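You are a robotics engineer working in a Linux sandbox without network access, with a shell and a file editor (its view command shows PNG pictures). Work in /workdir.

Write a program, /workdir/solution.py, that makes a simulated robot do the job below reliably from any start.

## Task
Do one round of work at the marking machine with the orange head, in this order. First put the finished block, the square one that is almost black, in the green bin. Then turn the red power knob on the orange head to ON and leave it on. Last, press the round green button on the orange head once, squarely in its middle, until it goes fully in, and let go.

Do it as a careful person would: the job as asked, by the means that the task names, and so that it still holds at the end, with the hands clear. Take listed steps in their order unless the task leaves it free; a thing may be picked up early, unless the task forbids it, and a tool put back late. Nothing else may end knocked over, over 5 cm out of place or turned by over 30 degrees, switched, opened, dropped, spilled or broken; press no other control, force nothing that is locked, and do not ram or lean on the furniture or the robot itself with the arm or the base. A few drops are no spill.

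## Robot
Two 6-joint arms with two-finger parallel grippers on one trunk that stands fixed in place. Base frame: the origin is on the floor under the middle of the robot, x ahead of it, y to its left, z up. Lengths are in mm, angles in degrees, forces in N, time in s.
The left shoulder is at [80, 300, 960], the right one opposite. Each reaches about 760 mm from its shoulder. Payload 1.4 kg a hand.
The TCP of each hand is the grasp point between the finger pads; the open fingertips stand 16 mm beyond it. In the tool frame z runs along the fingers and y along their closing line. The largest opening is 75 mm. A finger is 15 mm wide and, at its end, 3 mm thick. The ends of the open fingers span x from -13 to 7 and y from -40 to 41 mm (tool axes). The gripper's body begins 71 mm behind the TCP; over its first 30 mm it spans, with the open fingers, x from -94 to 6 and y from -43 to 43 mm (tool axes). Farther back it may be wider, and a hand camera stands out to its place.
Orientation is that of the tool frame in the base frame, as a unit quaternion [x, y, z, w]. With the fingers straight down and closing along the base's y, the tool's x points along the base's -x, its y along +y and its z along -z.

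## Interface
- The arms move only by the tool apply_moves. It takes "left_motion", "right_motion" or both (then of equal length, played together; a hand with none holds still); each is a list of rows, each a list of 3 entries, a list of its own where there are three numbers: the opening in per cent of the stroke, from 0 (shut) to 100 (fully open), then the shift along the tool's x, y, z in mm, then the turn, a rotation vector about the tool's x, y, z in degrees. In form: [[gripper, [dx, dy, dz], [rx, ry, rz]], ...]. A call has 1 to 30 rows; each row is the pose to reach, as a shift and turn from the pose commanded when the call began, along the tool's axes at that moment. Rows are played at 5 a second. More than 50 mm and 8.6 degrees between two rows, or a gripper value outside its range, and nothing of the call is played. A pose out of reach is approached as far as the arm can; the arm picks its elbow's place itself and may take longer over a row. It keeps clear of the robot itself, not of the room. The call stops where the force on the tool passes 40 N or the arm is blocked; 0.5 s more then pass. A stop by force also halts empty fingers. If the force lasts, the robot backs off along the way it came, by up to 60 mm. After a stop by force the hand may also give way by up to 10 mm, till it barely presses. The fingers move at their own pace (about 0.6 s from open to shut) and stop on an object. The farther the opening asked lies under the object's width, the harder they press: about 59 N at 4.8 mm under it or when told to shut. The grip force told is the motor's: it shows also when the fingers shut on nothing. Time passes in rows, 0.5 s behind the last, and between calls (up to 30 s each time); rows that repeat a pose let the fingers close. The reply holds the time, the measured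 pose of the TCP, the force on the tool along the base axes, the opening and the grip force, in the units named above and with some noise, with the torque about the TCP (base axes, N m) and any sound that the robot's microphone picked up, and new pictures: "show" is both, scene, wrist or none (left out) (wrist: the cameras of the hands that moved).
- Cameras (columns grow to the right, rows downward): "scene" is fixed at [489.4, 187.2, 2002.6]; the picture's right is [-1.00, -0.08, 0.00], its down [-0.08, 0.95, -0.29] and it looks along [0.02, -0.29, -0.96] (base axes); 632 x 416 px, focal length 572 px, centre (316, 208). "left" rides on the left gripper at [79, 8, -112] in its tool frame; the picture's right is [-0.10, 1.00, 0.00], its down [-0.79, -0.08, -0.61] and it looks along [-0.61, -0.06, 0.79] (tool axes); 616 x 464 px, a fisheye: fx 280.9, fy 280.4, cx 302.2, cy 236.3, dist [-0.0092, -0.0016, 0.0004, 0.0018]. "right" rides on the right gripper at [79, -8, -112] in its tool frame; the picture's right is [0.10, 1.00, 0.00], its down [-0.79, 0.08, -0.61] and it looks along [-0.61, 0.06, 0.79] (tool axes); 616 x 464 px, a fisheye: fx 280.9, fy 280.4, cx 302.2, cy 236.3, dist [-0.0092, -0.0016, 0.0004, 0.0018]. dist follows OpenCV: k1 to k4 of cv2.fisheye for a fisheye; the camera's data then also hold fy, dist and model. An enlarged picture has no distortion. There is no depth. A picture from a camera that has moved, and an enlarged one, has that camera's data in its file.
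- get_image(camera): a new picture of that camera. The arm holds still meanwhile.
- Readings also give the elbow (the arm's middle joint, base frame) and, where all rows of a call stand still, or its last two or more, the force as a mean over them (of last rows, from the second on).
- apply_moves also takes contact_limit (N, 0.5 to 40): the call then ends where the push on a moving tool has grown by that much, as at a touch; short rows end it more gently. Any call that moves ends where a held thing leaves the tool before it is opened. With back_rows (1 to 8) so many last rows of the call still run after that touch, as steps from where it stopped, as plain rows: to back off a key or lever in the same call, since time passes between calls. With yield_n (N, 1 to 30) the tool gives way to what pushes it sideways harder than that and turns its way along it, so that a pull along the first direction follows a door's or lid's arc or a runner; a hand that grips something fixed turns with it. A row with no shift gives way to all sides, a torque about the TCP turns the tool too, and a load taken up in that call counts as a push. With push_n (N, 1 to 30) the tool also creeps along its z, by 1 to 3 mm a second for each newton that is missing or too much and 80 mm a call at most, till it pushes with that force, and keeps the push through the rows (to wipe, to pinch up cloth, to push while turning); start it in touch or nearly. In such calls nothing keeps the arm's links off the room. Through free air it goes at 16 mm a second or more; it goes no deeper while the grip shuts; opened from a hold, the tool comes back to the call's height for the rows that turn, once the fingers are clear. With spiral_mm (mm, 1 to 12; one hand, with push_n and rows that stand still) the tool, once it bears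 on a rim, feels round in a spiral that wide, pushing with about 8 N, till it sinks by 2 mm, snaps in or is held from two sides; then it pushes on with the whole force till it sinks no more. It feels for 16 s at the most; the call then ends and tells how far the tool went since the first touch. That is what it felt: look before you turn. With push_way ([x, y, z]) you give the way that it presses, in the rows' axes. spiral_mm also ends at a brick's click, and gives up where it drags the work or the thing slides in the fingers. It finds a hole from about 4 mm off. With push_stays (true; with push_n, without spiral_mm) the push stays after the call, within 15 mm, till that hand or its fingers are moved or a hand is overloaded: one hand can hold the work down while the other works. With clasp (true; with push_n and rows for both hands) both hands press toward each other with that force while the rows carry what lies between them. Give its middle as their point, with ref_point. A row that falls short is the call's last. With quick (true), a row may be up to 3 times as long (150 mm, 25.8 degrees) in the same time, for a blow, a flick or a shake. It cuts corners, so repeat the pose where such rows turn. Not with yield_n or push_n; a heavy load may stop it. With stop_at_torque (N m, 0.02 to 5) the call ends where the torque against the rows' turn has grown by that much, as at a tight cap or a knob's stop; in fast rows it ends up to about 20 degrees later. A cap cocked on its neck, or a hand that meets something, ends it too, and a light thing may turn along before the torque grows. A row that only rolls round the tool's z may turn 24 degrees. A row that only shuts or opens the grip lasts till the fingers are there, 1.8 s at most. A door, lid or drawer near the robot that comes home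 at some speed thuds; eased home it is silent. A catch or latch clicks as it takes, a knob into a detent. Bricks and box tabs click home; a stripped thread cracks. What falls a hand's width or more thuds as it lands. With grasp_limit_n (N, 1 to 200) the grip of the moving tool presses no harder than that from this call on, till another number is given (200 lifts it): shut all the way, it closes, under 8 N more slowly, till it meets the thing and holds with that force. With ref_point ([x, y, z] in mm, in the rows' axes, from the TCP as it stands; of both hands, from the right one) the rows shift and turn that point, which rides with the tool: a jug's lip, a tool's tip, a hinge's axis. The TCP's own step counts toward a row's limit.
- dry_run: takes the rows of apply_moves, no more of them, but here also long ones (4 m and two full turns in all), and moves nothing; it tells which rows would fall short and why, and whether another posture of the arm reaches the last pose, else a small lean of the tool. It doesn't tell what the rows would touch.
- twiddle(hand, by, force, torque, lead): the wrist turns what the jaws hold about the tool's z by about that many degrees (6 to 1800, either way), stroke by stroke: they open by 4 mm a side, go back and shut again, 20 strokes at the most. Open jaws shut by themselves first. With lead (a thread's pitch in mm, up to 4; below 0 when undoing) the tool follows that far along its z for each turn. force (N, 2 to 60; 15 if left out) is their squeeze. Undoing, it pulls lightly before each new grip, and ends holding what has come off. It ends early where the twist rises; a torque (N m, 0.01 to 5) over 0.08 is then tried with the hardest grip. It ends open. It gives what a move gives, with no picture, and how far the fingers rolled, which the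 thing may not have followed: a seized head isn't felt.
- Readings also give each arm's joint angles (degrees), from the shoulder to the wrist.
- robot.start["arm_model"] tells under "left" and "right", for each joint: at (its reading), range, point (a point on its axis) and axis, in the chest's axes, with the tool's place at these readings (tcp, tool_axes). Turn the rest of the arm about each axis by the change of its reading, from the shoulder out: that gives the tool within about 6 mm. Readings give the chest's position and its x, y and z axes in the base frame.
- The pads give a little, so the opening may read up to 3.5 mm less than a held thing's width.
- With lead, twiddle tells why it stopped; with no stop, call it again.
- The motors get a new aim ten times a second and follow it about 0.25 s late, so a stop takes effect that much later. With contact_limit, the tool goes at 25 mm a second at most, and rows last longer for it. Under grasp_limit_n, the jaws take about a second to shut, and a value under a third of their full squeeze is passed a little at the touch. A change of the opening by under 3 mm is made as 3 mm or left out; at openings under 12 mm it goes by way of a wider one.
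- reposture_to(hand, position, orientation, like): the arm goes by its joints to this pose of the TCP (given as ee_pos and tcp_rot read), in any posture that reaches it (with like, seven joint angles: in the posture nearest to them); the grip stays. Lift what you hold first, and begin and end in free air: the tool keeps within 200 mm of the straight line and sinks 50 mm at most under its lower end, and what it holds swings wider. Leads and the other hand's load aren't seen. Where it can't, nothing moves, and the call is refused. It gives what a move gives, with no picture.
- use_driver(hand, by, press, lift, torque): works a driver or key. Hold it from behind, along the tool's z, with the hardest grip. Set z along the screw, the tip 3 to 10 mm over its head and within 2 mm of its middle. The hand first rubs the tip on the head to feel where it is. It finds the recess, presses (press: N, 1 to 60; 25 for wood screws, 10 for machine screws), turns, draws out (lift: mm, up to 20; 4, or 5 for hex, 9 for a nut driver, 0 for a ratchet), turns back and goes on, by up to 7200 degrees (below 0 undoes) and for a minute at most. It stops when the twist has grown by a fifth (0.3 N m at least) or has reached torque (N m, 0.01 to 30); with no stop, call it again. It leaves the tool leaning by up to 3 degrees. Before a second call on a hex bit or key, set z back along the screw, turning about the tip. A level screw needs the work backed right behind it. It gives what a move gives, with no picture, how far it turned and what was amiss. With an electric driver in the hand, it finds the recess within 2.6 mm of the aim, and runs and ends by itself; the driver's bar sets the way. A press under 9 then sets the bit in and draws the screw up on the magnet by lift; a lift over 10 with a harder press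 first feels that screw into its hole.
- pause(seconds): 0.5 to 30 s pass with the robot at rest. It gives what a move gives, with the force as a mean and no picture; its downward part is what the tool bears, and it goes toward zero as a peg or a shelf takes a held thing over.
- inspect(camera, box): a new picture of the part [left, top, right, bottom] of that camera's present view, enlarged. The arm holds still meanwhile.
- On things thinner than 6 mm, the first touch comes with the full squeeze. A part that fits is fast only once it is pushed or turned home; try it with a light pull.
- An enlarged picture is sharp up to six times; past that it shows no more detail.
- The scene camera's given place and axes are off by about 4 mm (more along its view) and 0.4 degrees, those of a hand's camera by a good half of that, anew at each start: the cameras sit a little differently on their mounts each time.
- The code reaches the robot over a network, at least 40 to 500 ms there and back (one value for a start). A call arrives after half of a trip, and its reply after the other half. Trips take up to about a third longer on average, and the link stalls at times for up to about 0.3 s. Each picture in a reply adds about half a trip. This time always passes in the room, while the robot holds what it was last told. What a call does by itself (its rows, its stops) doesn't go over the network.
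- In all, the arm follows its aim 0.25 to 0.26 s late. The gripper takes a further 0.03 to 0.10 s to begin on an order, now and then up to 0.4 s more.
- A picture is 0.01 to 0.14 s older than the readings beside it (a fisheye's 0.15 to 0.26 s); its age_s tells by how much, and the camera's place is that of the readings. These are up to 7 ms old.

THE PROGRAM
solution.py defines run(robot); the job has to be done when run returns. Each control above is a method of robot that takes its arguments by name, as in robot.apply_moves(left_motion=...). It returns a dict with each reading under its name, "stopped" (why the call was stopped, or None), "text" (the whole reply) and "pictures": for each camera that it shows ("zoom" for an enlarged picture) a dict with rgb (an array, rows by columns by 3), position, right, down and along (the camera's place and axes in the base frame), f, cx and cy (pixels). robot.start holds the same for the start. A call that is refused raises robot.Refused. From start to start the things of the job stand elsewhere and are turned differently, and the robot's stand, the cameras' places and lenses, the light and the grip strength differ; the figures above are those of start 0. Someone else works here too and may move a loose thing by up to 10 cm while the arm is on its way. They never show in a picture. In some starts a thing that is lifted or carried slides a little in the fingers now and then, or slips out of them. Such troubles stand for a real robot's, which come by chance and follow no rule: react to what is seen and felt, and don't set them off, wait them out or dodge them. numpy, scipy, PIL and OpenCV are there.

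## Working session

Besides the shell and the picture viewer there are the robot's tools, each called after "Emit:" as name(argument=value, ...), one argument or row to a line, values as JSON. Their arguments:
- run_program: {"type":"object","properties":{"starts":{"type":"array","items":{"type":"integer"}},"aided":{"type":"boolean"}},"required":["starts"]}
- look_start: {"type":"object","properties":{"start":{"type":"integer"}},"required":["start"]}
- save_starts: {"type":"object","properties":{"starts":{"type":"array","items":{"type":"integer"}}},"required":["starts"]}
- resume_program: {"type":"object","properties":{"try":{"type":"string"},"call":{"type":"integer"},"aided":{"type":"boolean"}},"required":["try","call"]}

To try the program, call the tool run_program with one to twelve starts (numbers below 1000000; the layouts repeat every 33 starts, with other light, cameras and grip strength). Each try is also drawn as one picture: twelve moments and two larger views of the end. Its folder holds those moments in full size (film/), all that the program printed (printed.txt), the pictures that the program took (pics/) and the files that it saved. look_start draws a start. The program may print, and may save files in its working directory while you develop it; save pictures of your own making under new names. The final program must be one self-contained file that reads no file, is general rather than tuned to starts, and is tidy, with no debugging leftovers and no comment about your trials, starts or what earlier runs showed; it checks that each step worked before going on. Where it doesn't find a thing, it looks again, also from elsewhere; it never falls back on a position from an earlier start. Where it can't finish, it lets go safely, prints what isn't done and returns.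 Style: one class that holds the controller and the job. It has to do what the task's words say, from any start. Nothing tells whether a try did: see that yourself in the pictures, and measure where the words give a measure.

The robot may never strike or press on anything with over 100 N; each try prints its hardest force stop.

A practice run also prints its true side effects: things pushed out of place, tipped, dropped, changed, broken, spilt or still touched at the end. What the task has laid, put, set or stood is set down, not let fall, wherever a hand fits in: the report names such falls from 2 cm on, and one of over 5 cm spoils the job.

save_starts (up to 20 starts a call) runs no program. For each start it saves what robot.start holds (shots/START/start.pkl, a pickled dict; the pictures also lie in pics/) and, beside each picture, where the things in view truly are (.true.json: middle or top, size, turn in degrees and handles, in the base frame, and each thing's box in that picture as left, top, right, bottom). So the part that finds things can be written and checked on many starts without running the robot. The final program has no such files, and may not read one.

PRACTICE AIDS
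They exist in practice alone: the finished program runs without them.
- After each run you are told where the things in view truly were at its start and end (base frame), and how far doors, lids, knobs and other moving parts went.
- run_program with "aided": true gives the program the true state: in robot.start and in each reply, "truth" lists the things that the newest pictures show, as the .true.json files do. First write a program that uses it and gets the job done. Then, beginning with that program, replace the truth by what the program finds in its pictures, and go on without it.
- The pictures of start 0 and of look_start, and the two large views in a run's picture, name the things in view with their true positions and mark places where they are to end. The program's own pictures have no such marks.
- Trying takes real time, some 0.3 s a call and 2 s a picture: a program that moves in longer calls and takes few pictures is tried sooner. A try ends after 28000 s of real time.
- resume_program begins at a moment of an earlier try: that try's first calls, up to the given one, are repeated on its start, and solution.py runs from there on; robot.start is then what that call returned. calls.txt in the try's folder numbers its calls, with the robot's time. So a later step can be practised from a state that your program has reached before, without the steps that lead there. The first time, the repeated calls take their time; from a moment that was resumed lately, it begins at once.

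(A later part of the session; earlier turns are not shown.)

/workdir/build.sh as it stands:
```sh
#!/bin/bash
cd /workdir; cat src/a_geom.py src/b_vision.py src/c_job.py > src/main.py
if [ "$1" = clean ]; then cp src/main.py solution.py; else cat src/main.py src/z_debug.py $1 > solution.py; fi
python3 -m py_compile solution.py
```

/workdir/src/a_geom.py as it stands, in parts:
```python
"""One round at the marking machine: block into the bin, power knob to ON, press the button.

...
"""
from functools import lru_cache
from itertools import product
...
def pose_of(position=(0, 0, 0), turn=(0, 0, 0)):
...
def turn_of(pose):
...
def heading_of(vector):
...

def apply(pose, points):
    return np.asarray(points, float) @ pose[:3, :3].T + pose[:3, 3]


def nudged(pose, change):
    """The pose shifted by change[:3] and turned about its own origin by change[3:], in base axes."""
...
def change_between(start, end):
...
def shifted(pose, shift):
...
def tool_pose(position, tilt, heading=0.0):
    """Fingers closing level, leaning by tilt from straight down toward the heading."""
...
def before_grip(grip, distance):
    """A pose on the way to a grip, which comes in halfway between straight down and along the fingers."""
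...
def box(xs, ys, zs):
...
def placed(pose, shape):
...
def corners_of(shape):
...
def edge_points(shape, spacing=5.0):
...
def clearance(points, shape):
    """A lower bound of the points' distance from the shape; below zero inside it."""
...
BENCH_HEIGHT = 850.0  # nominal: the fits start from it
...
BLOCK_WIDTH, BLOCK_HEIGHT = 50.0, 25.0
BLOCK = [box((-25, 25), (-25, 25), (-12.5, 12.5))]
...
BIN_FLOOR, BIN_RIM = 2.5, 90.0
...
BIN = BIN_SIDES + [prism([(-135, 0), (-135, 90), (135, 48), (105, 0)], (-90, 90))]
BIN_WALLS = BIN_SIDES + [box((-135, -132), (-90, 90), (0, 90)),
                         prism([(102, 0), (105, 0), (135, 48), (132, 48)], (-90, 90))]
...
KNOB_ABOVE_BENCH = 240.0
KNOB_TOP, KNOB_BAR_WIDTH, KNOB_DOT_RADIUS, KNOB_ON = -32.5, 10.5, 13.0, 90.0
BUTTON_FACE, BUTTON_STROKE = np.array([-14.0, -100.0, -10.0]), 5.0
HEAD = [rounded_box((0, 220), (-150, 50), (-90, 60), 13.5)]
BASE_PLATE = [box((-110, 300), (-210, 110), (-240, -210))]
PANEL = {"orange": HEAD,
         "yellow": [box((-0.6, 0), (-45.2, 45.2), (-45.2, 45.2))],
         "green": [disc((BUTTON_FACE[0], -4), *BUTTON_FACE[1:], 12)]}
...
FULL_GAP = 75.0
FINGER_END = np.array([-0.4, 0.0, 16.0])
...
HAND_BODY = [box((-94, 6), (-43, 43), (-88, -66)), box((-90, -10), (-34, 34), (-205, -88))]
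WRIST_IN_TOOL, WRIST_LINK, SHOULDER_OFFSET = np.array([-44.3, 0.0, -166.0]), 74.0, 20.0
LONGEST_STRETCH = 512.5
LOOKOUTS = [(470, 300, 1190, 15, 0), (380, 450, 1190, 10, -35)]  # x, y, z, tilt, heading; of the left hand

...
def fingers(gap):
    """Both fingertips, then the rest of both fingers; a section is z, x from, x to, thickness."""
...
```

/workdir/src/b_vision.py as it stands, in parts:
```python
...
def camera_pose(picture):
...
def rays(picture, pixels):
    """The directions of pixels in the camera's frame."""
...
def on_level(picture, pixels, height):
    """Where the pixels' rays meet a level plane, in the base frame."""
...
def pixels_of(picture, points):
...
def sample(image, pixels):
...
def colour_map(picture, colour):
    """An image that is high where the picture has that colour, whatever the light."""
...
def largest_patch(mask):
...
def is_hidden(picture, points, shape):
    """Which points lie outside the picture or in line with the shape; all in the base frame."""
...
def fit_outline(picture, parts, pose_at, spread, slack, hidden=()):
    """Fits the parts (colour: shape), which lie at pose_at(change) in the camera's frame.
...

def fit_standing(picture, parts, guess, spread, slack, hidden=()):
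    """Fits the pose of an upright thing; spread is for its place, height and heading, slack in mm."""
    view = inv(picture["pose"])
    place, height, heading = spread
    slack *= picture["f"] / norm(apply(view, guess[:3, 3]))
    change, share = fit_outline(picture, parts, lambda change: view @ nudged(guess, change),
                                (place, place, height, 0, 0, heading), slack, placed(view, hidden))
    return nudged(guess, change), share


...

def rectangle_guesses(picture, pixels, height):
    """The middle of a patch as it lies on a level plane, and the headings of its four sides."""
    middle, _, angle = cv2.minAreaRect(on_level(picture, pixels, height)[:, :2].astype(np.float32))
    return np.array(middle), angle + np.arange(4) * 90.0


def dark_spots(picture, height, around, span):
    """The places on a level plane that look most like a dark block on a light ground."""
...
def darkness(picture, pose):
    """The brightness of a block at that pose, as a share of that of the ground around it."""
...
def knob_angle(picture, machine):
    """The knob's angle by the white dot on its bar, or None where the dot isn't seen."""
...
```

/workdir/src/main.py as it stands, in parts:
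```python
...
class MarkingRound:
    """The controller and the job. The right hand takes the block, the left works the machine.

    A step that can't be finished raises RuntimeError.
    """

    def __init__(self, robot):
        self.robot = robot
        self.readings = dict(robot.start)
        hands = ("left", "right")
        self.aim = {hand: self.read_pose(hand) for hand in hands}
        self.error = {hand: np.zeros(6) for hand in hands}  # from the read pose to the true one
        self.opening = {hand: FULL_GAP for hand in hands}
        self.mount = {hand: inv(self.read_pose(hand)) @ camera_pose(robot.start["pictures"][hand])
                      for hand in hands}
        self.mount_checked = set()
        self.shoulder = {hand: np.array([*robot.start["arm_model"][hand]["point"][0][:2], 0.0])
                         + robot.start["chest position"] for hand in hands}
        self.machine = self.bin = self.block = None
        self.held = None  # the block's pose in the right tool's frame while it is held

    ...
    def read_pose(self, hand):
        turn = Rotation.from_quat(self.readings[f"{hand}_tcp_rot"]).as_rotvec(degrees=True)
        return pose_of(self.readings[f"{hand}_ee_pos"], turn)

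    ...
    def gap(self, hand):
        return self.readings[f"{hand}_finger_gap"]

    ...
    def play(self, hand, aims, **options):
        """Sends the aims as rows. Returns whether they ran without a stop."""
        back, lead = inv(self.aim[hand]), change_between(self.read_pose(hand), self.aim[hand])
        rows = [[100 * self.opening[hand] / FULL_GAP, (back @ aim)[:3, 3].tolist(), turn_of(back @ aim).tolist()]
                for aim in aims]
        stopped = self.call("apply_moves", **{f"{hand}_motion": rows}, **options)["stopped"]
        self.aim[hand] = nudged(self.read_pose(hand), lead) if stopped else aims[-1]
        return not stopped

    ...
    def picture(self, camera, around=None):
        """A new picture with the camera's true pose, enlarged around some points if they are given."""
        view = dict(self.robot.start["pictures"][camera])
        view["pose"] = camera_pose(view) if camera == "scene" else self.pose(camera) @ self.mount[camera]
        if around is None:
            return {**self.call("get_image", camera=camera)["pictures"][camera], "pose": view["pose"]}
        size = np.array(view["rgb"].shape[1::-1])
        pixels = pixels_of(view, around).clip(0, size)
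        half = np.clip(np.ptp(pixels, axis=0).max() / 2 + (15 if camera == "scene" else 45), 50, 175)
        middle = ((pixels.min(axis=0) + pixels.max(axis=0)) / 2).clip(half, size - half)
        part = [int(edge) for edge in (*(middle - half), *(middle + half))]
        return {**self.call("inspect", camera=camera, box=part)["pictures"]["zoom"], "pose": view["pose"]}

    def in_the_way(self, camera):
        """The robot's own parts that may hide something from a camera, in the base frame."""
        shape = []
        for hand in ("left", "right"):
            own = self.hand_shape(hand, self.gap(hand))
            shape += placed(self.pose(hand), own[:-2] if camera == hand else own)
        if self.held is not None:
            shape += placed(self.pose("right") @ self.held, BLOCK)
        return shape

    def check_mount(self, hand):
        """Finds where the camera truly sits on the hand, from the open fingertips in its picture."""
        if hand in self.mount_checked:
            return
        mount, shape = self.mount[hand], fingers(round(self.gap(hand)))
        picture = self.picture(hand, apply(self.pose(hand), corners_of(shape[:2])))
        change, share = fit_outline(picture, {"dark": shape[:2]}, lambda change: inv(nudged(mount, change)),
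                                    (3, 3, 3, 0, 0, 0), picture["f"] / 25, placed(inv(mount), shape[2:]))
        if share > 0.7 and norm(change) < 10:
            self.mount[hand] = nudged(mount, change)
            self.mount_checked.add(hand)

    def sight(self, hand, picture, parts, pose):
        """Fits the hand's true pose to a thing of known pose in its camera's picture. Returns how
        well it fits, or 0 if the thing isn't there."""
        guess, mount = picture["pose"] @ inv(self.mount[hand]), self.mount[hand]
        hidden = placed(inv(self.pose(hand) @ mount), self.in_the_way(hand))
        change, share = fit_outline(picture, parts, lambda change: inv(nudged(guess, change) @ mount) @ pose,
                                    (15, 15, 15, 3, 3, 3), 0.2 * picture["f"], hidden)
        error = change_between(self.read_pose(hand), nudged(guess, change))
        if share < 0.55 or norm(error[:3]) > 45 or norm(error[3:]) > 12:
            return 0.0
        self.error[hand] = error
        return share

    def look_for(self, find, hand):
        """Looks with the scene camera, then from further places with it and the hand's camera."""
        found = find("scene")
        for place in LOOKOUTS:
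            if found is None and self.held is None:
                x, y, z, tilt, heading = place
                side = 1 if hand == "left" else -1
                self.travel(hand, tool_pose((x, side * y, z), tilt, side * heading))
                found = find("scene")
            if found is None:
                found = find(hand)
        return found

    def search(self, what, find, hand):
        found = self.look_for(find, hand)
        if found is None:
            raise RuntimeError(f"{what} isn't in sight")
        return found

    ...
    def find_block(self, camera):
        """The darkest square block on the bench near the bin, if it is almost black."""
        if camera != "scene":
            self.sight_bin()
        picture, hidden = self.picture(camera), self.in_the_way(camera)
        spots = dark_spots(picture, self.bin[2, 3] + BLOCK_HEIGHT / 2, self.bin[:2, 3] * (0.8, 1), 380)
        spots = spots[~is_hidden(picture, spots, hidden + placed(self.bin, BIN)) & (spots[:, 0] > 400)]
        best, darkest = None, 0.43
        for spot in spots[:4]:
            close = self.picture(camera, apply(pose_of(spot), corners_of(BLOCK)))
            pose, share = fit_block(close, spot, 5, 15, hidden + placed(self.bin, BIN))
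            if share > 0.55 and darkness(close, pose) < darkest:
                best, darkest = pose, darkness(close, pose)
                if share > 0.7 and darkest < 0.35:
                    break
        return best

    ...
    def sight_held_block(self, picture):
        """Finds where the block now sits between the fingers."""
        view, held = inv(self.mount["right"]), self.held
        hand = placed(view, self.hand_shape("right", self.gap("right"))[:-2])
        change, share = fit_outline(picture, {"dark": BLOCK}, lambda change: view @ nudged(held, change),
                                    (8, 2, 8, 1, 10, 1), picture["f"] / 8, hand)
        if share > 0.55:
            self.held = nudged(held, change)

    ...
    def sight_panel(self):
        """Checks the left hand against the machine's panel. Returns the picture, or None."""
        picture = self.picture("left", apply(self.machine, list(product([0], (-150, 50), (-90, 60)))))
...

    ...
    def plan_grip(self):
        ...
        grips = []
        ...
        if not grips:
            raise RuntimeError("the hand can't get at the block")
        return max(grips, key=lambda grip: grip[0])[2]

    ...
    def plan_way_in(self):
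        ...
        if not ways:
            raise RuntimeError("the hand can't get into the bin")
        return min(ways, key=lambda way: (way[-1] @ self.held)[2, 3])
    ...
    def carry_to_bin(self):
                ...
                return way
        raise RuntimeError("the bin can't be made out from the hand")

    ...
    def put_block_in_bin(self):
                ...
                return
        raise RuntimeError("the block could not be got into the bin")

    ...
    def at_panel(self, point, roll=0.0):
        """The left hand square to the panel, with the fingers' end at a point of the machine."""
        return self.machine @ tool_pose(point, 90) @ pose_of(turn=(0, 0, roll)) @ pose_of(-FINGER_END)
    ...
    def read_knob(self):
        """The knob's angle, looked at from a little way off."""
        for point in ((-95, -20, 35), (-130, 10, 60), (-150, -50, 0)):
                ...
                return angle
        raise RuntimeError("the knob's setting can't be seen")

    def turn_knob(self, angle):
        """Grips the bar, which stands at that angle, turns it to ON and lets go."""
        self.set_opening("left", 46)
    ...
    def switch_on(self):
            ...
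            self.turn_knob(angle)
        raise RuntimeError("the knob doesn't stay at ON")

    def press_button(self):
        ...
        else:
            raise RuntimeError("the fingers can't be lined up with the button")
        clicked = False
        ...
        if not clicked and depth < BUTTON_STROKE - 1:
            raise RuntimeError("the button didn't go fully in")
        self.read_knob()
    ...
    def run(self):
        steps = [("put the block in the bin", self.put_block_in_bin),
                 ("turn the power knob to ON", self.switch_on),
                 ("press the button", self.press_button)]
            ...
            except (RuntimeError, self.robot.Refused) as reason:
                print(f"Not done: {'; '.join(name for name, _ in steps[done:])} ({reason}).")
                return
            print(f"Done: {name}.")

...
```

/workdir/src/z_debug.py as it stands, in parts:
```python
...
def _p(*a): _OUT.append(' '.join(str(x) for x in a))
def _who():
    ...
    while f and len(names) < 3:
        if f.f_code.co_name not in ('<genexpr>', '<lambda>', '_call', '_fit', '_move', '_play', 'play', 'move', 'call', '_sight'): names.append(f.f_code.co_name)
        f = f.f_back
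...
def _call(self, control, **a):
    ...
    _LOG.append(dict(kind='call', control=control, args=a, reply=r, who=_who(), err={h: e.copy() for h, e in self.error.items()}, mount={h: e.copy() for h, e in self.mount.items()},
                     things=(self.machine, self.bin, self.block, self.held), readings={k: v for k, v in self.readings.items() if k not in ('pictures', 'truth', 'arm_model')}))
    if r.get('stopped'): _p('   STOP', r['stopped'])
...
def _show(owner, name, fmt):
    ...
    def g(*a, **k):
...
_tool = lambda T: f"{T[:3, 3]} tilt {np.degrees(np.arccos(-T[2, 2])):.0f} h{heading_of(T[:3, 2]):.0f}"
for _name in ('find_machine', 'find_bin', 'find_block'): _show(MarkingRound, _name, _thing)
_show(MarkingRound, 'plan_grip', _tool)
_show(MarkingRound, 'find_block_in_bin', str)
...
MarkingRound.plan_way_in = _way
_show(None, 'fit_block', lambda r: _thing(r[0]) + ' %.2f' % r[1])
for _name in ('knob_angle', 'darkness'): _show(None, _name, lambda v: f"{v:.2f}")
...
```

View /workdir/tmp/a.png

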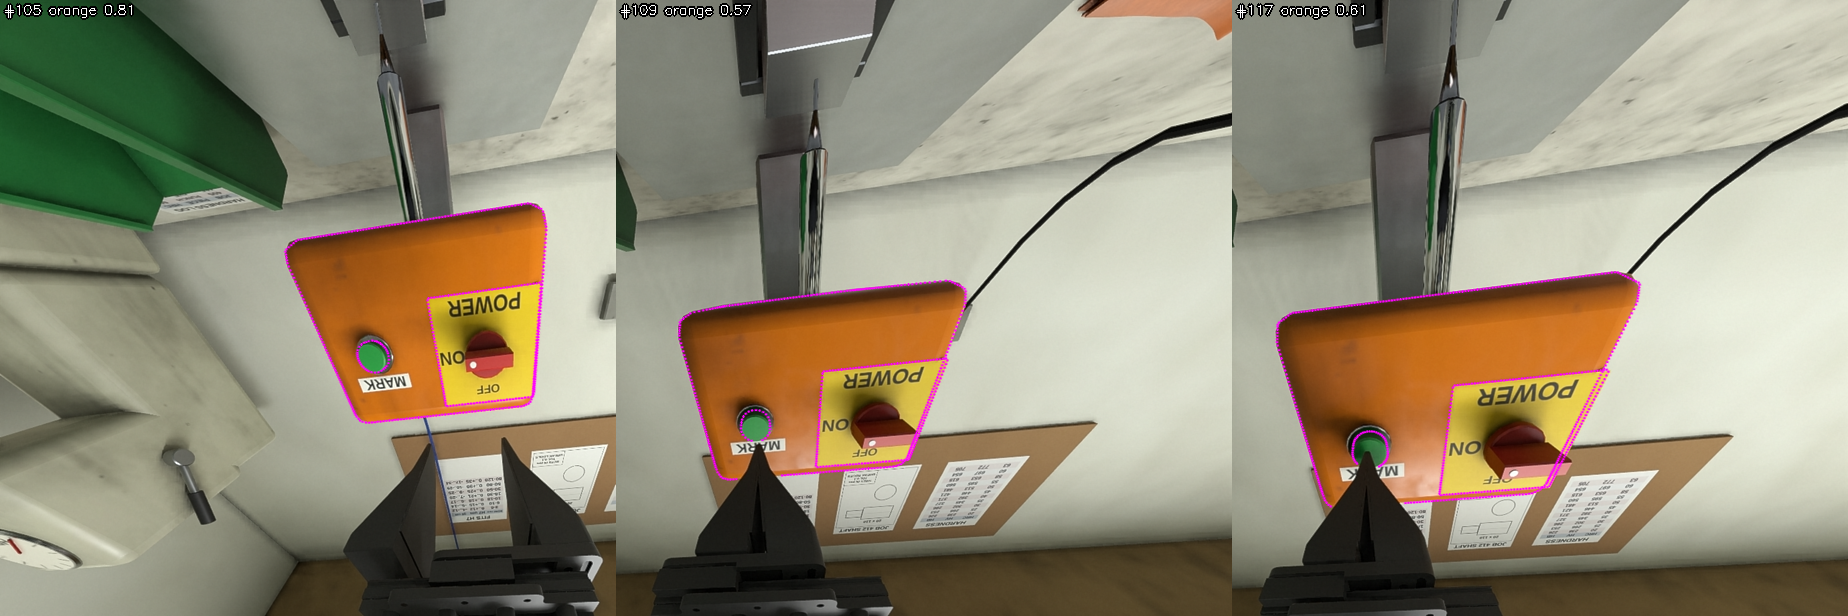

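```bash
cd /workdir && cat > src/c_job.py <<'EOF'
class MarkingRound:
    """The controller and the job. The right hand takes the block, the left works the machine.

    A step that can't be finished raises RuntimeError.
    """

    def __init__(self, robot):
        self.robot = robot
        self.readings = dict(robot.start)
        hands = ("left", "right")
        self.aim = {hand: self.read_pose(hand) for hand in hands}  # the pose last commanded
        self.error = {hand: np.zeros(6) for hand in hands}  # from the read pose to the true one
        self.opening = {hand: FULL_GAP for hand in hands}
        self.mount = {hand: inv(self.read_pose(hand)) @ camera_pose(robot.start["pictures"][hand])
                      for hand in hands}
        self.mount_checked = set()
        self.shoulder = {hand: np.array([*robot.start["arm_model"][hand]["point"][0][:2], 0.0])
                         + robot.start["chest position"] for hand in hands}
        self.machine = self.bin = self.block = None
        self.held = None  # the block's pose in the right tool's frame while it is held
        self.left_over_bin = False  # whether the block was over the bin when it last left the hand
        self.blocked_headings = []

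    # The arms

    def call(self, control, **arguments):
        reply = getattr(self.robot, control)(**arguments)
        self.readings.update(reply)
        return reply

    def read_pose(self, hand):
        turn = Rotation.from_quat(self.readings[f"{hand}_tcp_rot"]).as_rotvec(degrees=True)
        return pose_of(self.readings[f"{hand}_ee_pos"], turn)

    def pose(self, hand):
        return nudged(self.read_pose(hand), self.error[hand])

    def gap(self, hand):
        return self.readings[f"{hand}_finger_gap"]

    def stretch(self, hand, pose):
        """The distance from the shoulder to the wrist when the hand is at a true pose."""
        pose = nudged(pose, -self.error[hand])
        wrist = apply(pose, WRIST_IN_TOOL) - self.shoulder[hand]
        out = np.array([*wrist[:2], 0.0]) / norm(wrist[:2])
        link = out * (pose[:3, 2] @ out) + (0, 0, pose[2, 2])
        return norm(wrist - WRIST_LINK * link / norm(link) - SHOULDER_OFFSET * out)

    def stretched(self, hand, pose, stretch=None, out=None):
        """The pose shifted level, along out or from the shoulder, until the arm has that stretch;
        with none given, until the arm reaches it."""
        if out is None:
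            out = (pose[:3, 3] - self.shoulder[hand]) * (1, 1, 0)
        stretch = stretch or min(self.stretch(hand, pose), LONGEST_STRETCH)
        for _ in range(5):
            pose = shifted(pose, out / norm(out) * (stretch - self.stretch(hand, pose)))
        return pose

    def play(self, hand, aims, **options):
        """Sends the aims as rows. Returns whether all of them ran."""
        back, lead = inv(self.aim[hand]), change_between(self.read_pose(hand), self.aim[hand])
        rows = [[100 * self.opening[hand] / FULL_GAP, (back @ aim)[:3, 3].tolist(), turn_of(back @ aim).tolist()]
                for aim in aims]
        reply = self.call("apply_moves", **{f"{hand}_motion": rows}, **options)
        if reply["stopped"]:
            self.aim[hand] = self.read_pose(hand)
        elif "out of reach" in reply["text"]:
            self.aim[hand] = nudged(self.read_pose(hand), lead)
        else:
            self.aim[hand] = aims[-1]
            return True
        return False

    def move(self, hand, target, stretch=None):
        """Goes straight toward a true pose, aiming past it by as much as the arm now hangs behind.

        A nearly straight arm dips whenever its stretch is shortened, so that can be kept fixed.
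        """
        error = self.error[hand]
        start = nudged(self.aim[hand], error)
        end = self.stretched(hand, nudged(start, change_between(self.pose(hand), target)), stretch)
        change = change_between(start, end)
        step = 15 if norm(change[:3]) < 150 else 30
        count = min(int(max(norm(change[:3]) / step, norm(change[3:]) / 6)) + 1, 29)
        aims = [nudged(self.stretched(hand, nudged(start, change * (k + 1) / count)), -error) for k in range(count)]
        return self.play(hand, aims + aims[-1:])

    def is_at(self, hand, target, tolerance):
        miss = change_between(self.pose(hand), target)
        return norm(miss[:3]) < tolerance and norm(miss[3:]) < max(tolerance / 2, 1.5)

    def settle(self, hand, target, tolerance, tries=6, stretch=None):
        """Moves again and again, since friction leaves the arm short, but doesn't lean on what
        blocks it. Returns whether it got about there."""
        target, in_vain = self.stretched(hand, target), 0.0
        for _ in range(tries):
            before = self.pose(hand)[:3, 3]
            if self.is_at(hand, target, tolerance) or in_vain > 25 or not self.move(hand, target, stretch):
                break
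            stuck = norm(self.pose(hand)[:3, 3] - before) < 2
            in_vain = in_vain + norm(target[:3, 3] - before) if stuck else 0.0
        return self.is_at(hand, target, tolerance + 2)

    def travel(self, hand, target):
        if not self.settle(hand, target, 18.0, tries=4):
            raise RuntimeError(f"the {hand} arm was held up on its way")

    def go_to_lookout(self, hand, number=0):
        """Takes the hand to a place before the bench from where its camera overlooks it."""
        x, y, z, tilt, heading = LOOKOUTS[number]
        side = 1 if hand == "left" else -1
        if self.pose(hand)[2, 3] < BENCH_HEIGHT + BIN_RIM:
            self.travel(hand, before_grip(self.pose(hand), 100))
        self.travel(hand, tool_pose((x, side * y, z), tilt, side * heading))

    def set_opening(self, hand, opening):
        opening = float(np.clip(opening, 0, FULL_GAP))
        if opening != self.opening[hand]:
            self.opening[hand] = opening
            self.play(hand, [self.aim[hand]] * 3)

    def hand_shape(self, hand, gap):
        """The fingers and the body, then the camera's stick and the camera, in the tool's frame."""
        x, y, z = self.mount[hand][:3, 3]
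        camera = [box((-10, x), (y - 6, y + 6), (z - 14, z - 3)),
                  box((x - 8, x + 22), (y - 13, y + 13), (z - 24, z + 6))]
        return fingers(round(gap)) + HAND_BODY + camera

    # Looking

    def picture(self, camera, around=None):
        """A new picture with the camera's true pose, enlarged around some points if they are given."""
        view = dict(self.robot.start["pictures"][camera])
        if camera == "scene":
            known = {"pose": camera_pose(view), "lean": 0.0}
        else:
            known = {"pose": self.pose(camera) @ self.mount[camera], "lean": 2.0}
        if around is None:
            return {**self.call("get_image", camera=camera)["pictures"][camera], **known}
        size = np.array(view["rgb"].shape[1::-1])
        pixels = pixels_of({**view, **known}, around).clip(0, size)
        half = np.clip(np.ptp(pixels, axis=0).max() / 2 + 45, 120 if camera == "scene" else 50, 175)
        middle = ((pixels.min(axis=0) + pixels.max(axis=0)) / 2).clip(half, size - half)
        part = [int(edge) for edge in (*(middle - half), *(middle + half))]
        return {**self.call("inspect", camera=camera, box=part)["pictures"]["zoom"], **known}

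    def in_the_way(self, camera):
        """The robot's own parts that may hide something from a camera, in the base frame."""
        shape = []
        for hand in ("left", "right"):
            own = self.hand_shape(hand, self.gap(hand))
            shape += placed(self.pose(hand), own[:-2] if camera == hand else own)
        if self.held is not None:
            shape += placed(self.pose("right") @ self.held, BLOCK)
        return shape

    def look_for(self, find, hand):
        """Looks with the scene camera, then from further places with it and the hand's camera."""
        found = find("scene")
        for number in range(len(LOOKOUTS)):
            if found is None:
                self.go_to_lookout(hand, number)
                found = find("scene")
            if found is None:
                found = find(hand)
        return found

    def search(self, what, find, hand):
        found = self.look_for(find, hand)
        if found is None:
            raise RuntimeError(f"{what} isn't in sight")
        return found

    def find_machine(self, camera):
        picture = self.picture(camera)
        orange = (colour_map(picture, "orange") > 0.55).astype(np.uint8)
        patch = largest_patch(cv2.morphologyEx(orange, cv2.MORPH_OPEN, np.ones((5, 5))))
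        if len(patch) < 300:
            return None
        head, height = corners_of(HEAD), BENCH_HEIGHT + KNOB_ABOVE_BENCH
        if camera == "scene":
            middle, sides = rectangle_guesses(picture, patch, height + 40)
        else:
            middle, sides = standing_guess(picture, patch, *np.ptp(head, axis=0)[[2, 0]]), []
        facing = heading_of(middle)
        headings = [facing - 15, facing + 15] + [h for h in sides if abs(wrapped(h - facing)) < 45]
        guesses = [pose_of((*middle, height), (0, 0, h)) @ pose_of(-head.mean(axis=0) * (1, 1, 0)) for h in headings]
        pose, share = fit_standing(picture, {"orange": HEAD}, guesses, (40, 10, 15), 70, self.in_the_way(camera))
        return pose if share > 0.45 else None

    def find_bin(self, camera):
        picture = self.picture(camera)
        patch = largest_patch(colour_map(picture, "green") > 0.24)
        if len(patch) < 300:
            return None
        middle, headings = rectangle_guesses(picture, patch, BENCH_HEIGHT + 55)
        if camera == "scene":
            picture = self.picture(camera, on_level(picture, patch, BENCH_HEIGHT))
        guesses = [pose_of((*middle, BENCH_HEIGHT), (0, 0, h)) for h in headings]
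        hidden = self.in_the_way(camera) + placed(self.machine, HEAD)
        pose, share = fit_standing(picture, {"green": BIN}, guesses, (30, 10, 10), 40, hidden)
        return pose if share > 0.5 else None

    def find_block(self, camera):
        """The darkest square block on the bench near the bin, if it is almost black."""
        if camera != "scene":
            self.sight_bin()
        picture = self.picture(camera)
        hidden = self.in_the_way(camera) + placed(self.bin, BIN) + placed(self.machine, HEAD)
        spots = dark_spots(picture, self.bin[2, 3] + BLOCK_HEIGHT / 2, self.bin[:2, 3] * (0.8, 1), 380)
        best, darkest = None, 0.43
        for spot in spots[~is_hidden(picture, spots, hidden) & (spots[:, 0] > 400)][:4]:
            close = self.picture(camera, apply(pose_of(spot), corners_of(BLOCK)))
            pose, share = fit_block(close, spot, 5, 15, hidden)
            dark = darkness(close, pose) if share > 0.5 else np.inf
            if dark < darkest:
                best, darkest = pose, dark
                if share > 0.65 and dark < 0.35:
                    break
        return best

    def sees_block_in_bin(self):
        """Whether something dark of the block's size covers the bin's green floor."""
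        floor = apply(self.bin, list(product(np.arange(-126, 100, 3), np.arange(-78, 79, 3), [BIN_FLOOR + 15])))
        picture = self.picture("scene", floor)
        hidden = self.in_the_way("scene") + placed(self.bin, BIN_WALLS) + placed(self.machine, HEAD)
        pixels = pixels_of(picture, floor[~is_hidden(picture, floor, hidden)])
        green = sample(colour_map(picture, "green"), pixels)
        black = (green < 0.14) & (sample(picture["rgb"].max(axis=2), pixels) < 90)
        return 0.25 < black.sum() * 3 ** 2 / BLOCK_WIDTH ** 2 < 2.0

    def check_mount(self, hand):
        """Finds where the camera truly sits on the hand, from the open fingertips in its picture."""
        if hand in self.mount_checked or self.gap(hand) < 30:
            return
        mount, shape = self.mount[hand], fingers(round(self.gap(hand)))
        picture = self.picture(hand, apply(self.pose(hand), corners_of(shape[:2])))
        change, share = fit_outline(picture, {"dark": shape[:2]}, lambda change: inv(nudged(mount, change)),
                                    (3, 3, 3, 0, 0, 0), picture["f"] / 25, placed(inv(mount), shape[2:]))
        if share > 0.65 and norm(change) < 10:
            self.mount[hand] = nudged(mount, change)
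            self.mount_checked.add(hand)

    def sight(self, hand, picture, parts, pose, share_needed=0.55):
        """Fits the hand's true pose to a thing of known pose in its camera's picture. Returns how
        well it fits, or 0 if the thing isn't there."""
        guess, mount = picture["pose"] @ inv(self.mount[hand]), self.mount[hand]
        hidden = placed(inv(self.pose(hand) @ mount), self.in_the_way(hand))
        change, share = fit_outline(picture, parts, lambda change: inv(nudged(guess, change) @ mount) @ pose,
                                    (15, 15, 15, 3, 3, 3), 0.2 * picture["f"], hidden)
        error = change_between(self.read_pose(hand), nudged(guess, change))
        if share < share_needed or norm(error[:3]) > 45 or norm(error[3:]) > 12:
            return 0.0
        self.error[hand] = error
        return share

    def sight_block(self):
        picture = self.picture("right", apply(self.block, corners_of(BLOCK)))
        return self.sight("right", picture, {"dark": BLOCK}, self.block)

    def sight_held_block(self, picture):
        """Finds where the block now sits between the fingers."""
        view, held = inv(self.mount["right"]), self.held
        hand = placed(view, self.hand_shape("right", self.gap("right"))[:-2])
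        change, share = fit_outline(picture, {"dark": BLOCK}, lambda change: view @ nudged(held, change),
                                    (8, 2, 8, 2, 10, 2), picture["f"] / 8, hand)
        if share > 0.55:
            self.held = nudged(held, change)

    def sight_bin(self):
        """Checks the right hand against the bin, whose two ends look alike from above."""
        picture = self.picture("right")
        if self.is_holding():
            self.sight_held_block(picture)
        fits = []
        for pose in (self.bin, self.bin @ pose_of(turn=(0, 0, 180))):
            fits.append((self.sight("right", picture, {"green": BIN}, pose), pose, self.error["right"]))
            if fits[-1][0] > 0.75:
                break
        share, self.bin, self.error["right"] = max(fits, key=lambda fit: fit[0])
        return share

    def sight_panel(self):
        """Checks the left hand against the machine's panel. Returns the picture, or None."""
        picture = self.picture("left", apply(self.machine, list(product([0], (-150, 50), (-90, 60)))))
        if not self.sight("left", picture, PANEL, self.machine, 0.4):
            return None
        return {**picture, "pose": self.pose("left") @ self.mount["left"]}

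    # The block

    def plan_grip(self):
        """The pose and opening that keep the fingers clearest of the block and what stands by it."""
        obstacles = placed(self.bin, BIN_WALLS) + placed(self.machine, MACHINE_BULK)
        corners = apply(self.block, corners_of(BLOCK))
        place = (*self.block[:2, 3], corners[:, 2].max() - 5.5)
        outward = heading_of(place - self.shoulder["right"])
        grips = []
        for heading, opening in product(heading_of(self.block[:3, 0]) + np.arange(0, 360, 90), (FULL_GAP, 66, 60, 56)):
            askew = abs(wrapped(heading - outward))
            if askew > 80:
                continue
            frame, shape = pose_of(place, (0, 0, heading)), self.hand_shape("right", opening)
            spare = (opening - np.ptp(apply(inv(frame), corners)[:, 1])) / 2
            points, camera = edge_points(shape), corners_of(shape[-1:])
            setbacks = sum(abs(wrapped(heading - blocked)) < 30 for blocked in self.blocked_headings)
            for tilt, ahead, aside in product((30, 35, 40, 45, 50), (4, -2, -8, -14), (-spare / 3, 0, spare / 3)):
                pose = frame @ tool_pose((ahead, aside, 0), tilt)
                stretch = self.stretch("right", pose)
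                room = min(clearance(apply(pose, points), obstacles), 1.5 * (spare - abs(aside)), 12,
                           apply(pose, camera)[:, 2].min() - corners[:, 2].min() - 8)
                awkward = (askew / 25 + abs(tilt - 35) / 5 + abs(ahead + 2) / 6 + abs(aside) / 3
                           + max(0.0, stretch - 485) / 8 + 4 * setbacks - opening / 100)
                if room > -1 and stretch < LONGEST_STRETCH - 5:
                    grips.append(SimpleNamespace(score=room - awkward, pose=pose, opening=opening, heading=heading))
        if not grips:
            raise RuntimeError("the hand can't get at the block")
        return max(grips, key=lambda grip: grip.score)

    def reach_for_block(self):
        """Brings the fingers round the block, looking on the way. False if the block isn't where
        it was or the fingers meet something."""
        self.travel("right", before_grip(self.plan_grip().pose, 100))
        self.check_mount("right")
        if self.sight_bin():
            picture = self.picture("right", apply(self.block, 1.5 * corners_of(BLOCK)))
            middle = (*self.block[:2, 3], self.bin[2, 3] + BLOCK_HEIGHT / 2)
            block, share = fit_block(picture, middle, 10, 35, self.in_the_way("right"))
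            if share < 0.55:
                return False
            self.block = block
        elif (seen := self.find_bin("scene")) is not None:
            self.bin = seen
        grip = self.plan_grip()
        self.set_opening("right", grip.opening)
        for distance, tolerance in ((80, 8.0), (48, 3.0), (27, 1.5), (0, 2.0)):
            if not self.settle("right", before_grip(grip.pose, distance), tolerance):
                self.blocked_headings.append(grip.heading)
                return False
            if not self.sight_block():
                return False
        return self.settle("right", grip.pose, 3.0)

    def pick_block(self):
        """Grips the block and lifts it clear of the bench. Returns whether it is in the hand."""
        if self.reach_for_block():
            self.set_opening("right", 0)
            grip = self.pose("right")
            self.held = inv(grip) @ self.block
            self.held[1, 3] = 0.0
            if self.is_holding():
                self.settle("right", shifted(grip, (0, 0, 35)), 15.0)
        return self.is_holding()

    def is_holding(self):
        if self.held is not None and not BLOCK_HEIGHT - 6 < self.gap("right") < BLOCK_WIDTH + 4:
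            self.part_with_block()
        return self.held is not None

    def part_with_block(self):
        self.left_over_bin = self.is_over_bin(self.pose("right"))
        self.held = None

    def is_over_bin(self, pose):
        """Whether the held block would be within the bin's walls with the hand at that pose."""
        return (abs(apply(inv(self.bin) @ pose @ self.held, corners_of(BLOCK))[:, :2]) < (134, 88)).all()

    def height_over_floor(self, pose):
        """How far the held block would be over the bin's floor with the hand at that pose."""
        return apply(pose @ self.held, corners_of(BLOCK))[:, 2].min() - self.bin[2, 3] - BIN_FLOOR

    def plan_way_in(self):
        """The way from over the rim down into the bin, at one tilt and one stretch of the arm and
        clear of the walls, that brings the block lowest."""
        outward = heading_of(self.bin[:3, 3] - self.shoulder["right"])
        frame = self.bin @ pose_of(turn=(0, 0, 90 * round((outward - heading_of(self.bin[:3, 0])) / 90)))
        forward, walls = frame[:3, 0], placed(self.bin, BIN_WALLS)
        points = edge_points(self.hand_shape("right", self.gap("right") + 8) + placed(self.held, BLOCK))
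        side = 10 * np.sign(apply(inv(frame), self.shoulder["right"])[1])
        ways = []
        for stretch, tilt in product(LONGEST_STRETCH - np.array([0, 30, 60]), range(36, 74, 2)):
            pose, poses, least_room = frame @ tool_pose((-60, side, 0), tilt), [], 15.0
            for height in (BIN_RIM + 30, *np.arange(BIN_RIM, -1, -3)):
                pose = shifted(pose, (0, 0, height - self.height_over_floor(pose)))
                pose = self.stretched("right", pose, stretch - 1, forward)
                room = clearance(apply(pose, points), walls)
                if room < 4.5:
                    break
                poses.append(pose)
                least_room = min(least_room, room)
            if poses and self.is_over_bin(poses[-1]):
                ways.append(SimpleNamespace(top=poses[0], steps=poses[:0:-9][::-1], end=poses[-1], stretch=stretch,
                                            forward=forward, cost=(poses[-1] @ self.held)[2, 3] - least_room / 2))
        if not ways:
            raise RuntimeError("the hand can't get into the bin")
        return min(ways, key=lambda way: way.cost)

    def carry_to_bin(self):
        """Carries the block to just over the bin's rim, looking from before the bin and from there.
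        Returns the way in, or None if the block is lost."""
        way, here = self.plan_way_in(), self.pose("right")
        self.settle("right", shifted(here, (0, 0, way.top[2, 3] + 5 - here[2, 3])), 15.0)
        looks = 0
        for _ in range(5):
            if self.is_holding() and looks == 0:
                self.settle("right", shifted(way.top, (0, 0, 5) - 100 * way.forward), 10.0)
            elif self.is_holding():
                self.settle("right", way.top, 8.0, stretch=way.stretch)
            if not self.is_holding():
                return None
            if self.sight_bin():
                looks += 1
            else:
                self.bin, looks = self.search("the bin", self.find_bin, "right"), 0
            if self.is_holding():
                way = self.plan_way_in()
                if looks == 2:
                    return way
        raise RuntimeError("the bin can't be made out from the hand")

    def set_down(self, way):
        """Lowers the block along the way, lets go if it got down, and takes the hand out of the bin."""
        for pose in (way.top, *way.steps):
            self.settle("right", pose, 5.0, tries=3, stretch=way.stretch)
            if not (self.is_holding() and self.is_at("right", pose, 15.0)):
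                break
        else:
            self.settle("right", shifted(way.end, (0, 0, -3)), 3.0, tries=2, stretch=way.stretch)
        if self.is_holding() and self.is_over_bin(self.pose("right")):
            if self.height_over_floor(self.pose("right")) < self.height_over_floor(way.end) + 12:
                self.part_with_block()
                self.set_opening("right", self.gap("right") + 10)
        self.settle("right", shifted(way.top, (0, 0, 10)), 15.0, stretch=way.stretch)

    def put_block_in_bin(self):
        self.machine = self.search("the machine", self.find_machine, "left")
        self.go_to_lookout("right")
        self.check_mount("right")
        for attempt in range(8):
            self.bin = self.search("the bin", self.find_bin, "right")
            if attempt and self.sees_block_in_bin():
                return
            block = self.look_for(self.find_block, "right")
            if block is None and self.left_over_bin:
                return  # It went into the bin, isn't on the bench, and is hidden by a wall.
            if block is None:
                raise RuntimeError("the block isn't in sight")
            self.block, self.left_over_bin = block, False
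            self.pick_block()
            for _ in range(3):
                if self.is_holding() and (way := self.carry_to_bin()):
                    self.set_down(way)
            if self.is_holding():
                break
            self.go_to_lookout("right")
            self.set_opening("right", FULL_GAP)
        raise RuntimeError("the block could not be got into the bin")

    # The machine

    def at_panel(self, point, roll=0.0):
        """The left hand square to the panel, with the fingers' end at a point of the machine."""
        return self.machine @ tool_pose(point, 90) @ pose_of(turn=(0, 0, roll)) @ pose_of(-FINGER_END)

    def close_in(self, point, stages, roll=0.0):
        """Takes the fingers' end toward a point of the panel in stages of (distance, tolerance),
        looking between them. Returns whether it got to the last."""
        for stage, (distance, tolerance) in enumerate(stages):
            if stage and self.sight_panel() is None:
                return False
            arrived = self.settle("left", self.at_panel(np.subtract(point, (distance, 0, 0)), roll), tolerance)
        return arrived

    def back_off_panel(self):
        self.settle("left", shifted(self.pose("left"), -55 * self.machine[:3, 0]), 15.0)

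    def read_knob(self):
        """The knob's angle, looked at from a little way off."""
        for point in ((-95, -20, 35), (-130, 10, 60), (-150, -50, 0)):
            self.travel("left", self.at_panel(point))
            self.check_mount("left")
            picture = self.sight_panel()
            angle = None if picture is None else knob_angle(picture, self.machine)
            if angle is not None:
                return angle
        raise RuntimeError("the knob's setting can't be seen")

    def turn_knob(self, angle):
        """Grips the bar, which stands at that angle, turns it to ON and lets go."""
        self.set_opening("left", 46)
        if self.close_in((KNOB_TOP, 0, 0), ((25, 3.0), (8, 2.0), (-17, 1.5)), angle):
            self.set_opening("left", 0)
            if abs(self.gap("left") - KNOB_BAR_WIDTH) < 5:
                turn = KNOB_ON + 4 - angle
                rolls = [*np.linspace(0, turn, int(turn / 6) + 2), turn]
                self.play("left", [self.aim["left"] @ pose_of(turn=(0, 0, roll)) for roll in rolls])
            self.set_opening("left", 46)
        self.back_off_panel()

    def switch_on(self):
        self.go_to_lookout("left")
        self.check_mount("left")
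        for _ in range(5):
            angle = self.read_knob()
            if angle > KNOB_ON - 10:
                return
            self.turn_knob(angle)
        raise RuntimeError("the knob doesn't stay at ON")

    def press_button(self):
        """Pushes in rising stages without letting up, until one stage after the button has clicked."""
        self.set_opening("left", 0)
        for _ in range(4):
            if (self.close_in(BUTTON_FACE, ((40, 3.0), (18, 1.5), (7, 1.2), (4, 1.0)))
                    and self.is_at("left", self.at_panel(BUTTON_FACE - (4, 0, 0)), 2.0)):
                break
            self.back_off_panel()
        else:
            raise RuntimeError("the fingers can't be lined up with the button")
        clicked = False
        for force in (12, 18, 24, 30):
            self.play("left", [self.aim["left"]] * 10, push_n=force, push_stays=True)
            if clicked:
                break
            clicked = "click" in self.readings["text"]
        self.sight_panel()
        depth = apply(inv(self.machine) @ self.pose("left"), FINGER_END)[0] - BUTTON_FACE[0]
        self.back_off_panel()
        if not clicked and depth < BUTTON_STROKE - 1:
            raise RuntimeError("the button didn't go fully in")
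        if self.read_knob() < KNOB_ON - 15:
            raise RuntimeError("the knob is no longer at ON")
        self.go_to_lookout("left")

    # The round

    def let_go(self):
        """Puts a held block back where it lay and takes the hands clear."""
        if self.is_holding():
            rest, height = self.block @ inv(self.held), self.bin[2, 3] + BIN_RIM + 60
            for pose in (self.pose("right"), rest):
                self.settle("right", shifted(pose, (0, 0, height - pose[2, 3])), 15.0)
            self.settle("right", rest, 3.0)
        for hand in ("left", "right"):
            self.set_opening(hand, max(self.opening[hand], self.gap(hand) + 15))
            if self.pose(hand)[0, 3] > LOOKOUTS[0][0] + 50:
                self.settle(hand, self.pose(hand) @ pose_of((0, 0, -80)), 15.0)

    def run(self):
        steps = [("put the block in the bin", self.put_block_in_bin),
                 ("turn the power knob to ON", self.switch_on),
                 ("press the button", self.press_button)]
        for done, (name, step) in enumerate(steps):
            try:
                step()
            except (RuntimeError, self.robot.Refused) as reason:
                print(f"Not done: {'; '.join(name for name, _ in steps[done:])} ({reason}).")
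                with suppress(self.robot.Refused):
                    self.let_go()
                return
            print(f"Done: {name}.")


def run(robot):
    MarkingRound(robot).run()
EOF
python3 - <<'EOF'
s=open('src/a_geom.py').read()
s=s.replace("from functools","from contextlib import suppress\nfrom functools")
s=s.replace('''def apply(pose''','''def wrapped(angle):
    return (angle + 180) % 360 - 180


def apply(pose''')
i=s.index("LOOKOUTS ="); j=s.index("\n",i)
s=s[:i]+"# Places for the left hand, as x, y, z, tilt and heading; those of the right one are their mirror.\nLOOKOUTS = [(390, 330, 1040, 20, 0), (400, 480, 1060, 25, -30), (460, 200, 1080, 35, 0)]"+s[j:]
s=s.replace("BASE_PLATE = [box((-110, 300), (-210, 110), (-240, -210))]","MACHINE_BULK = [box((0, 220), (-150, 50), (-90, 60)), box((-110, 300), (-210, 110), (-240, -210))]")
s=s.replace("KNOB_TOP, KNOB_BAR_WIDTH, KNOB_DOT_RADIUS, KNOB_ON = -32.5, 10.5, 13.0, 90.0","KNOB_TOP, KNOB_BAR_WIDTH, KNOB_DOT_RADIUS, KNOB_ON = -33.5, 10.5, 13.5, 90.0")
open('src/a_geom.py','w').write(s)

s=open('src/b_vision.py').read()
i=s.index("def fit_standing"); j=s.index("def rectangle_guesses")
s=s[:i]+'''def fit_standing(picture, parts, guesses, spread, slack, hidden=()):
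    """The best fit of an upright thing from any of the guesses, and its share. spread is for its
    place, height and heading, slack in mm. The picture itself may lean a little."""
    view, (place, height, heading), lean = inv(picture["pose"]), spread, picture["lean"]
    fits = []
    for guess in guesses:
        change, share = fit_outline(picture, parts, lambda change: view @ nudged(guess, change),
                                    (place, place, height, lean, lean, heading),
                                    slack * picture["f"] / norm(apply(view, guess[:3, 3])), placed(view, hidden))
        fits.append((nudged(guess, change * (1, 1, 1, 0, 0, 1)), share))
    return max(fits, key=lambda fit: fit[1])


def fit_block(picture, middle, height_spread, slack, hidden):
    """Fits the block near the middle that it would have lying flat; it may also stand on its edge."""
    def fit(guesses):
        return fit_standing(picture, {"dark": BLOCK}, guesses, (15, height_spread, 20), slack, hidden)

    flat = fit([pose_of(middle, (0, 0, heading)) for heading in (0, 22, 45, 67)])
    if flat[1] > 0.65:
        return flat
    upended = pose_of((0, 0, (BLOCK_WIDTH - BLOCK_HEIGHT) / 2), (90, 0, 0))
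    on_edge = fit([pose_of(middle, (0, 0, heading)) @ upended for heading in range(0, 180, 30)])
    return on_edge if on_edge[1] > flat[1] + 0.1 else flat


def standing_guess(picture, pixels, height, depth):
    """The middle of a patch, from above, if it is a thing of that height and depth seen from the side."""
    ways = rays(picture, pixels) @ picture["pose"][:3, :3].T
    ways /= norm(ways[:, :2], axis=1, keepdims=True)
    return picture["pose"][:2, 3] + ways[:, :2].mean(axis=0) * (height / np.ptp(ways[:, 2]) + depth / 2)


'''+s[j:]
open('src/b_vision.py','w').write(s)

s=open('src/z_debug.py').read()
i=s.index("_show(MarkingRound, 'plan_grip'"); j=s.index("_show(None, 'fit_block'")
s=s[:i]+'''_show(MarkingRound, 'plan_grip', lambda g: _tool(g.pose) + f" open {g.opening} score {g.score:.1f}")
_show(MarkingRound, 'sees_block_in_bin', str)
_w0 = MarkingRound.plan_way_in
def _way(self):
    import time; t = time.process_time(); w = _w0(self); B = w.end @ self.held
    _p('   plan_way_in', _tool(w.end), 'S %.0f lowest %.0f centre fall %.0f room %.0f' % (w.stretch, self.height_over_floor(w.end), B[2, 3] - self.bin[2, 3] - 15, 2 * (B[2, 3] - w.cost)), 'held', self.held[:3, 3], '%.1fs' % (time.process_time() - t)); return w
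MarkingRound.plan_way_in = _way
_pw0 = MarkingRound.part_with_block
def _pw(self):
    _p('   PART at', (self.pose('right') @ self.held)[:3, 3], 'lowest %.0f' % self.height_over_floor(self.pose('right')), 'gap', self.gap('right')); _pw0(self)
MarkingRound.part_with_block = _pw
'''+s[j:]
s=s.replace("'move', 'call'","'move', 'call', 'settle', '_way'")
open('src/z_debug.py','w').write(s)
EOF
./build.sh && echo ok
```

```text
ok
```

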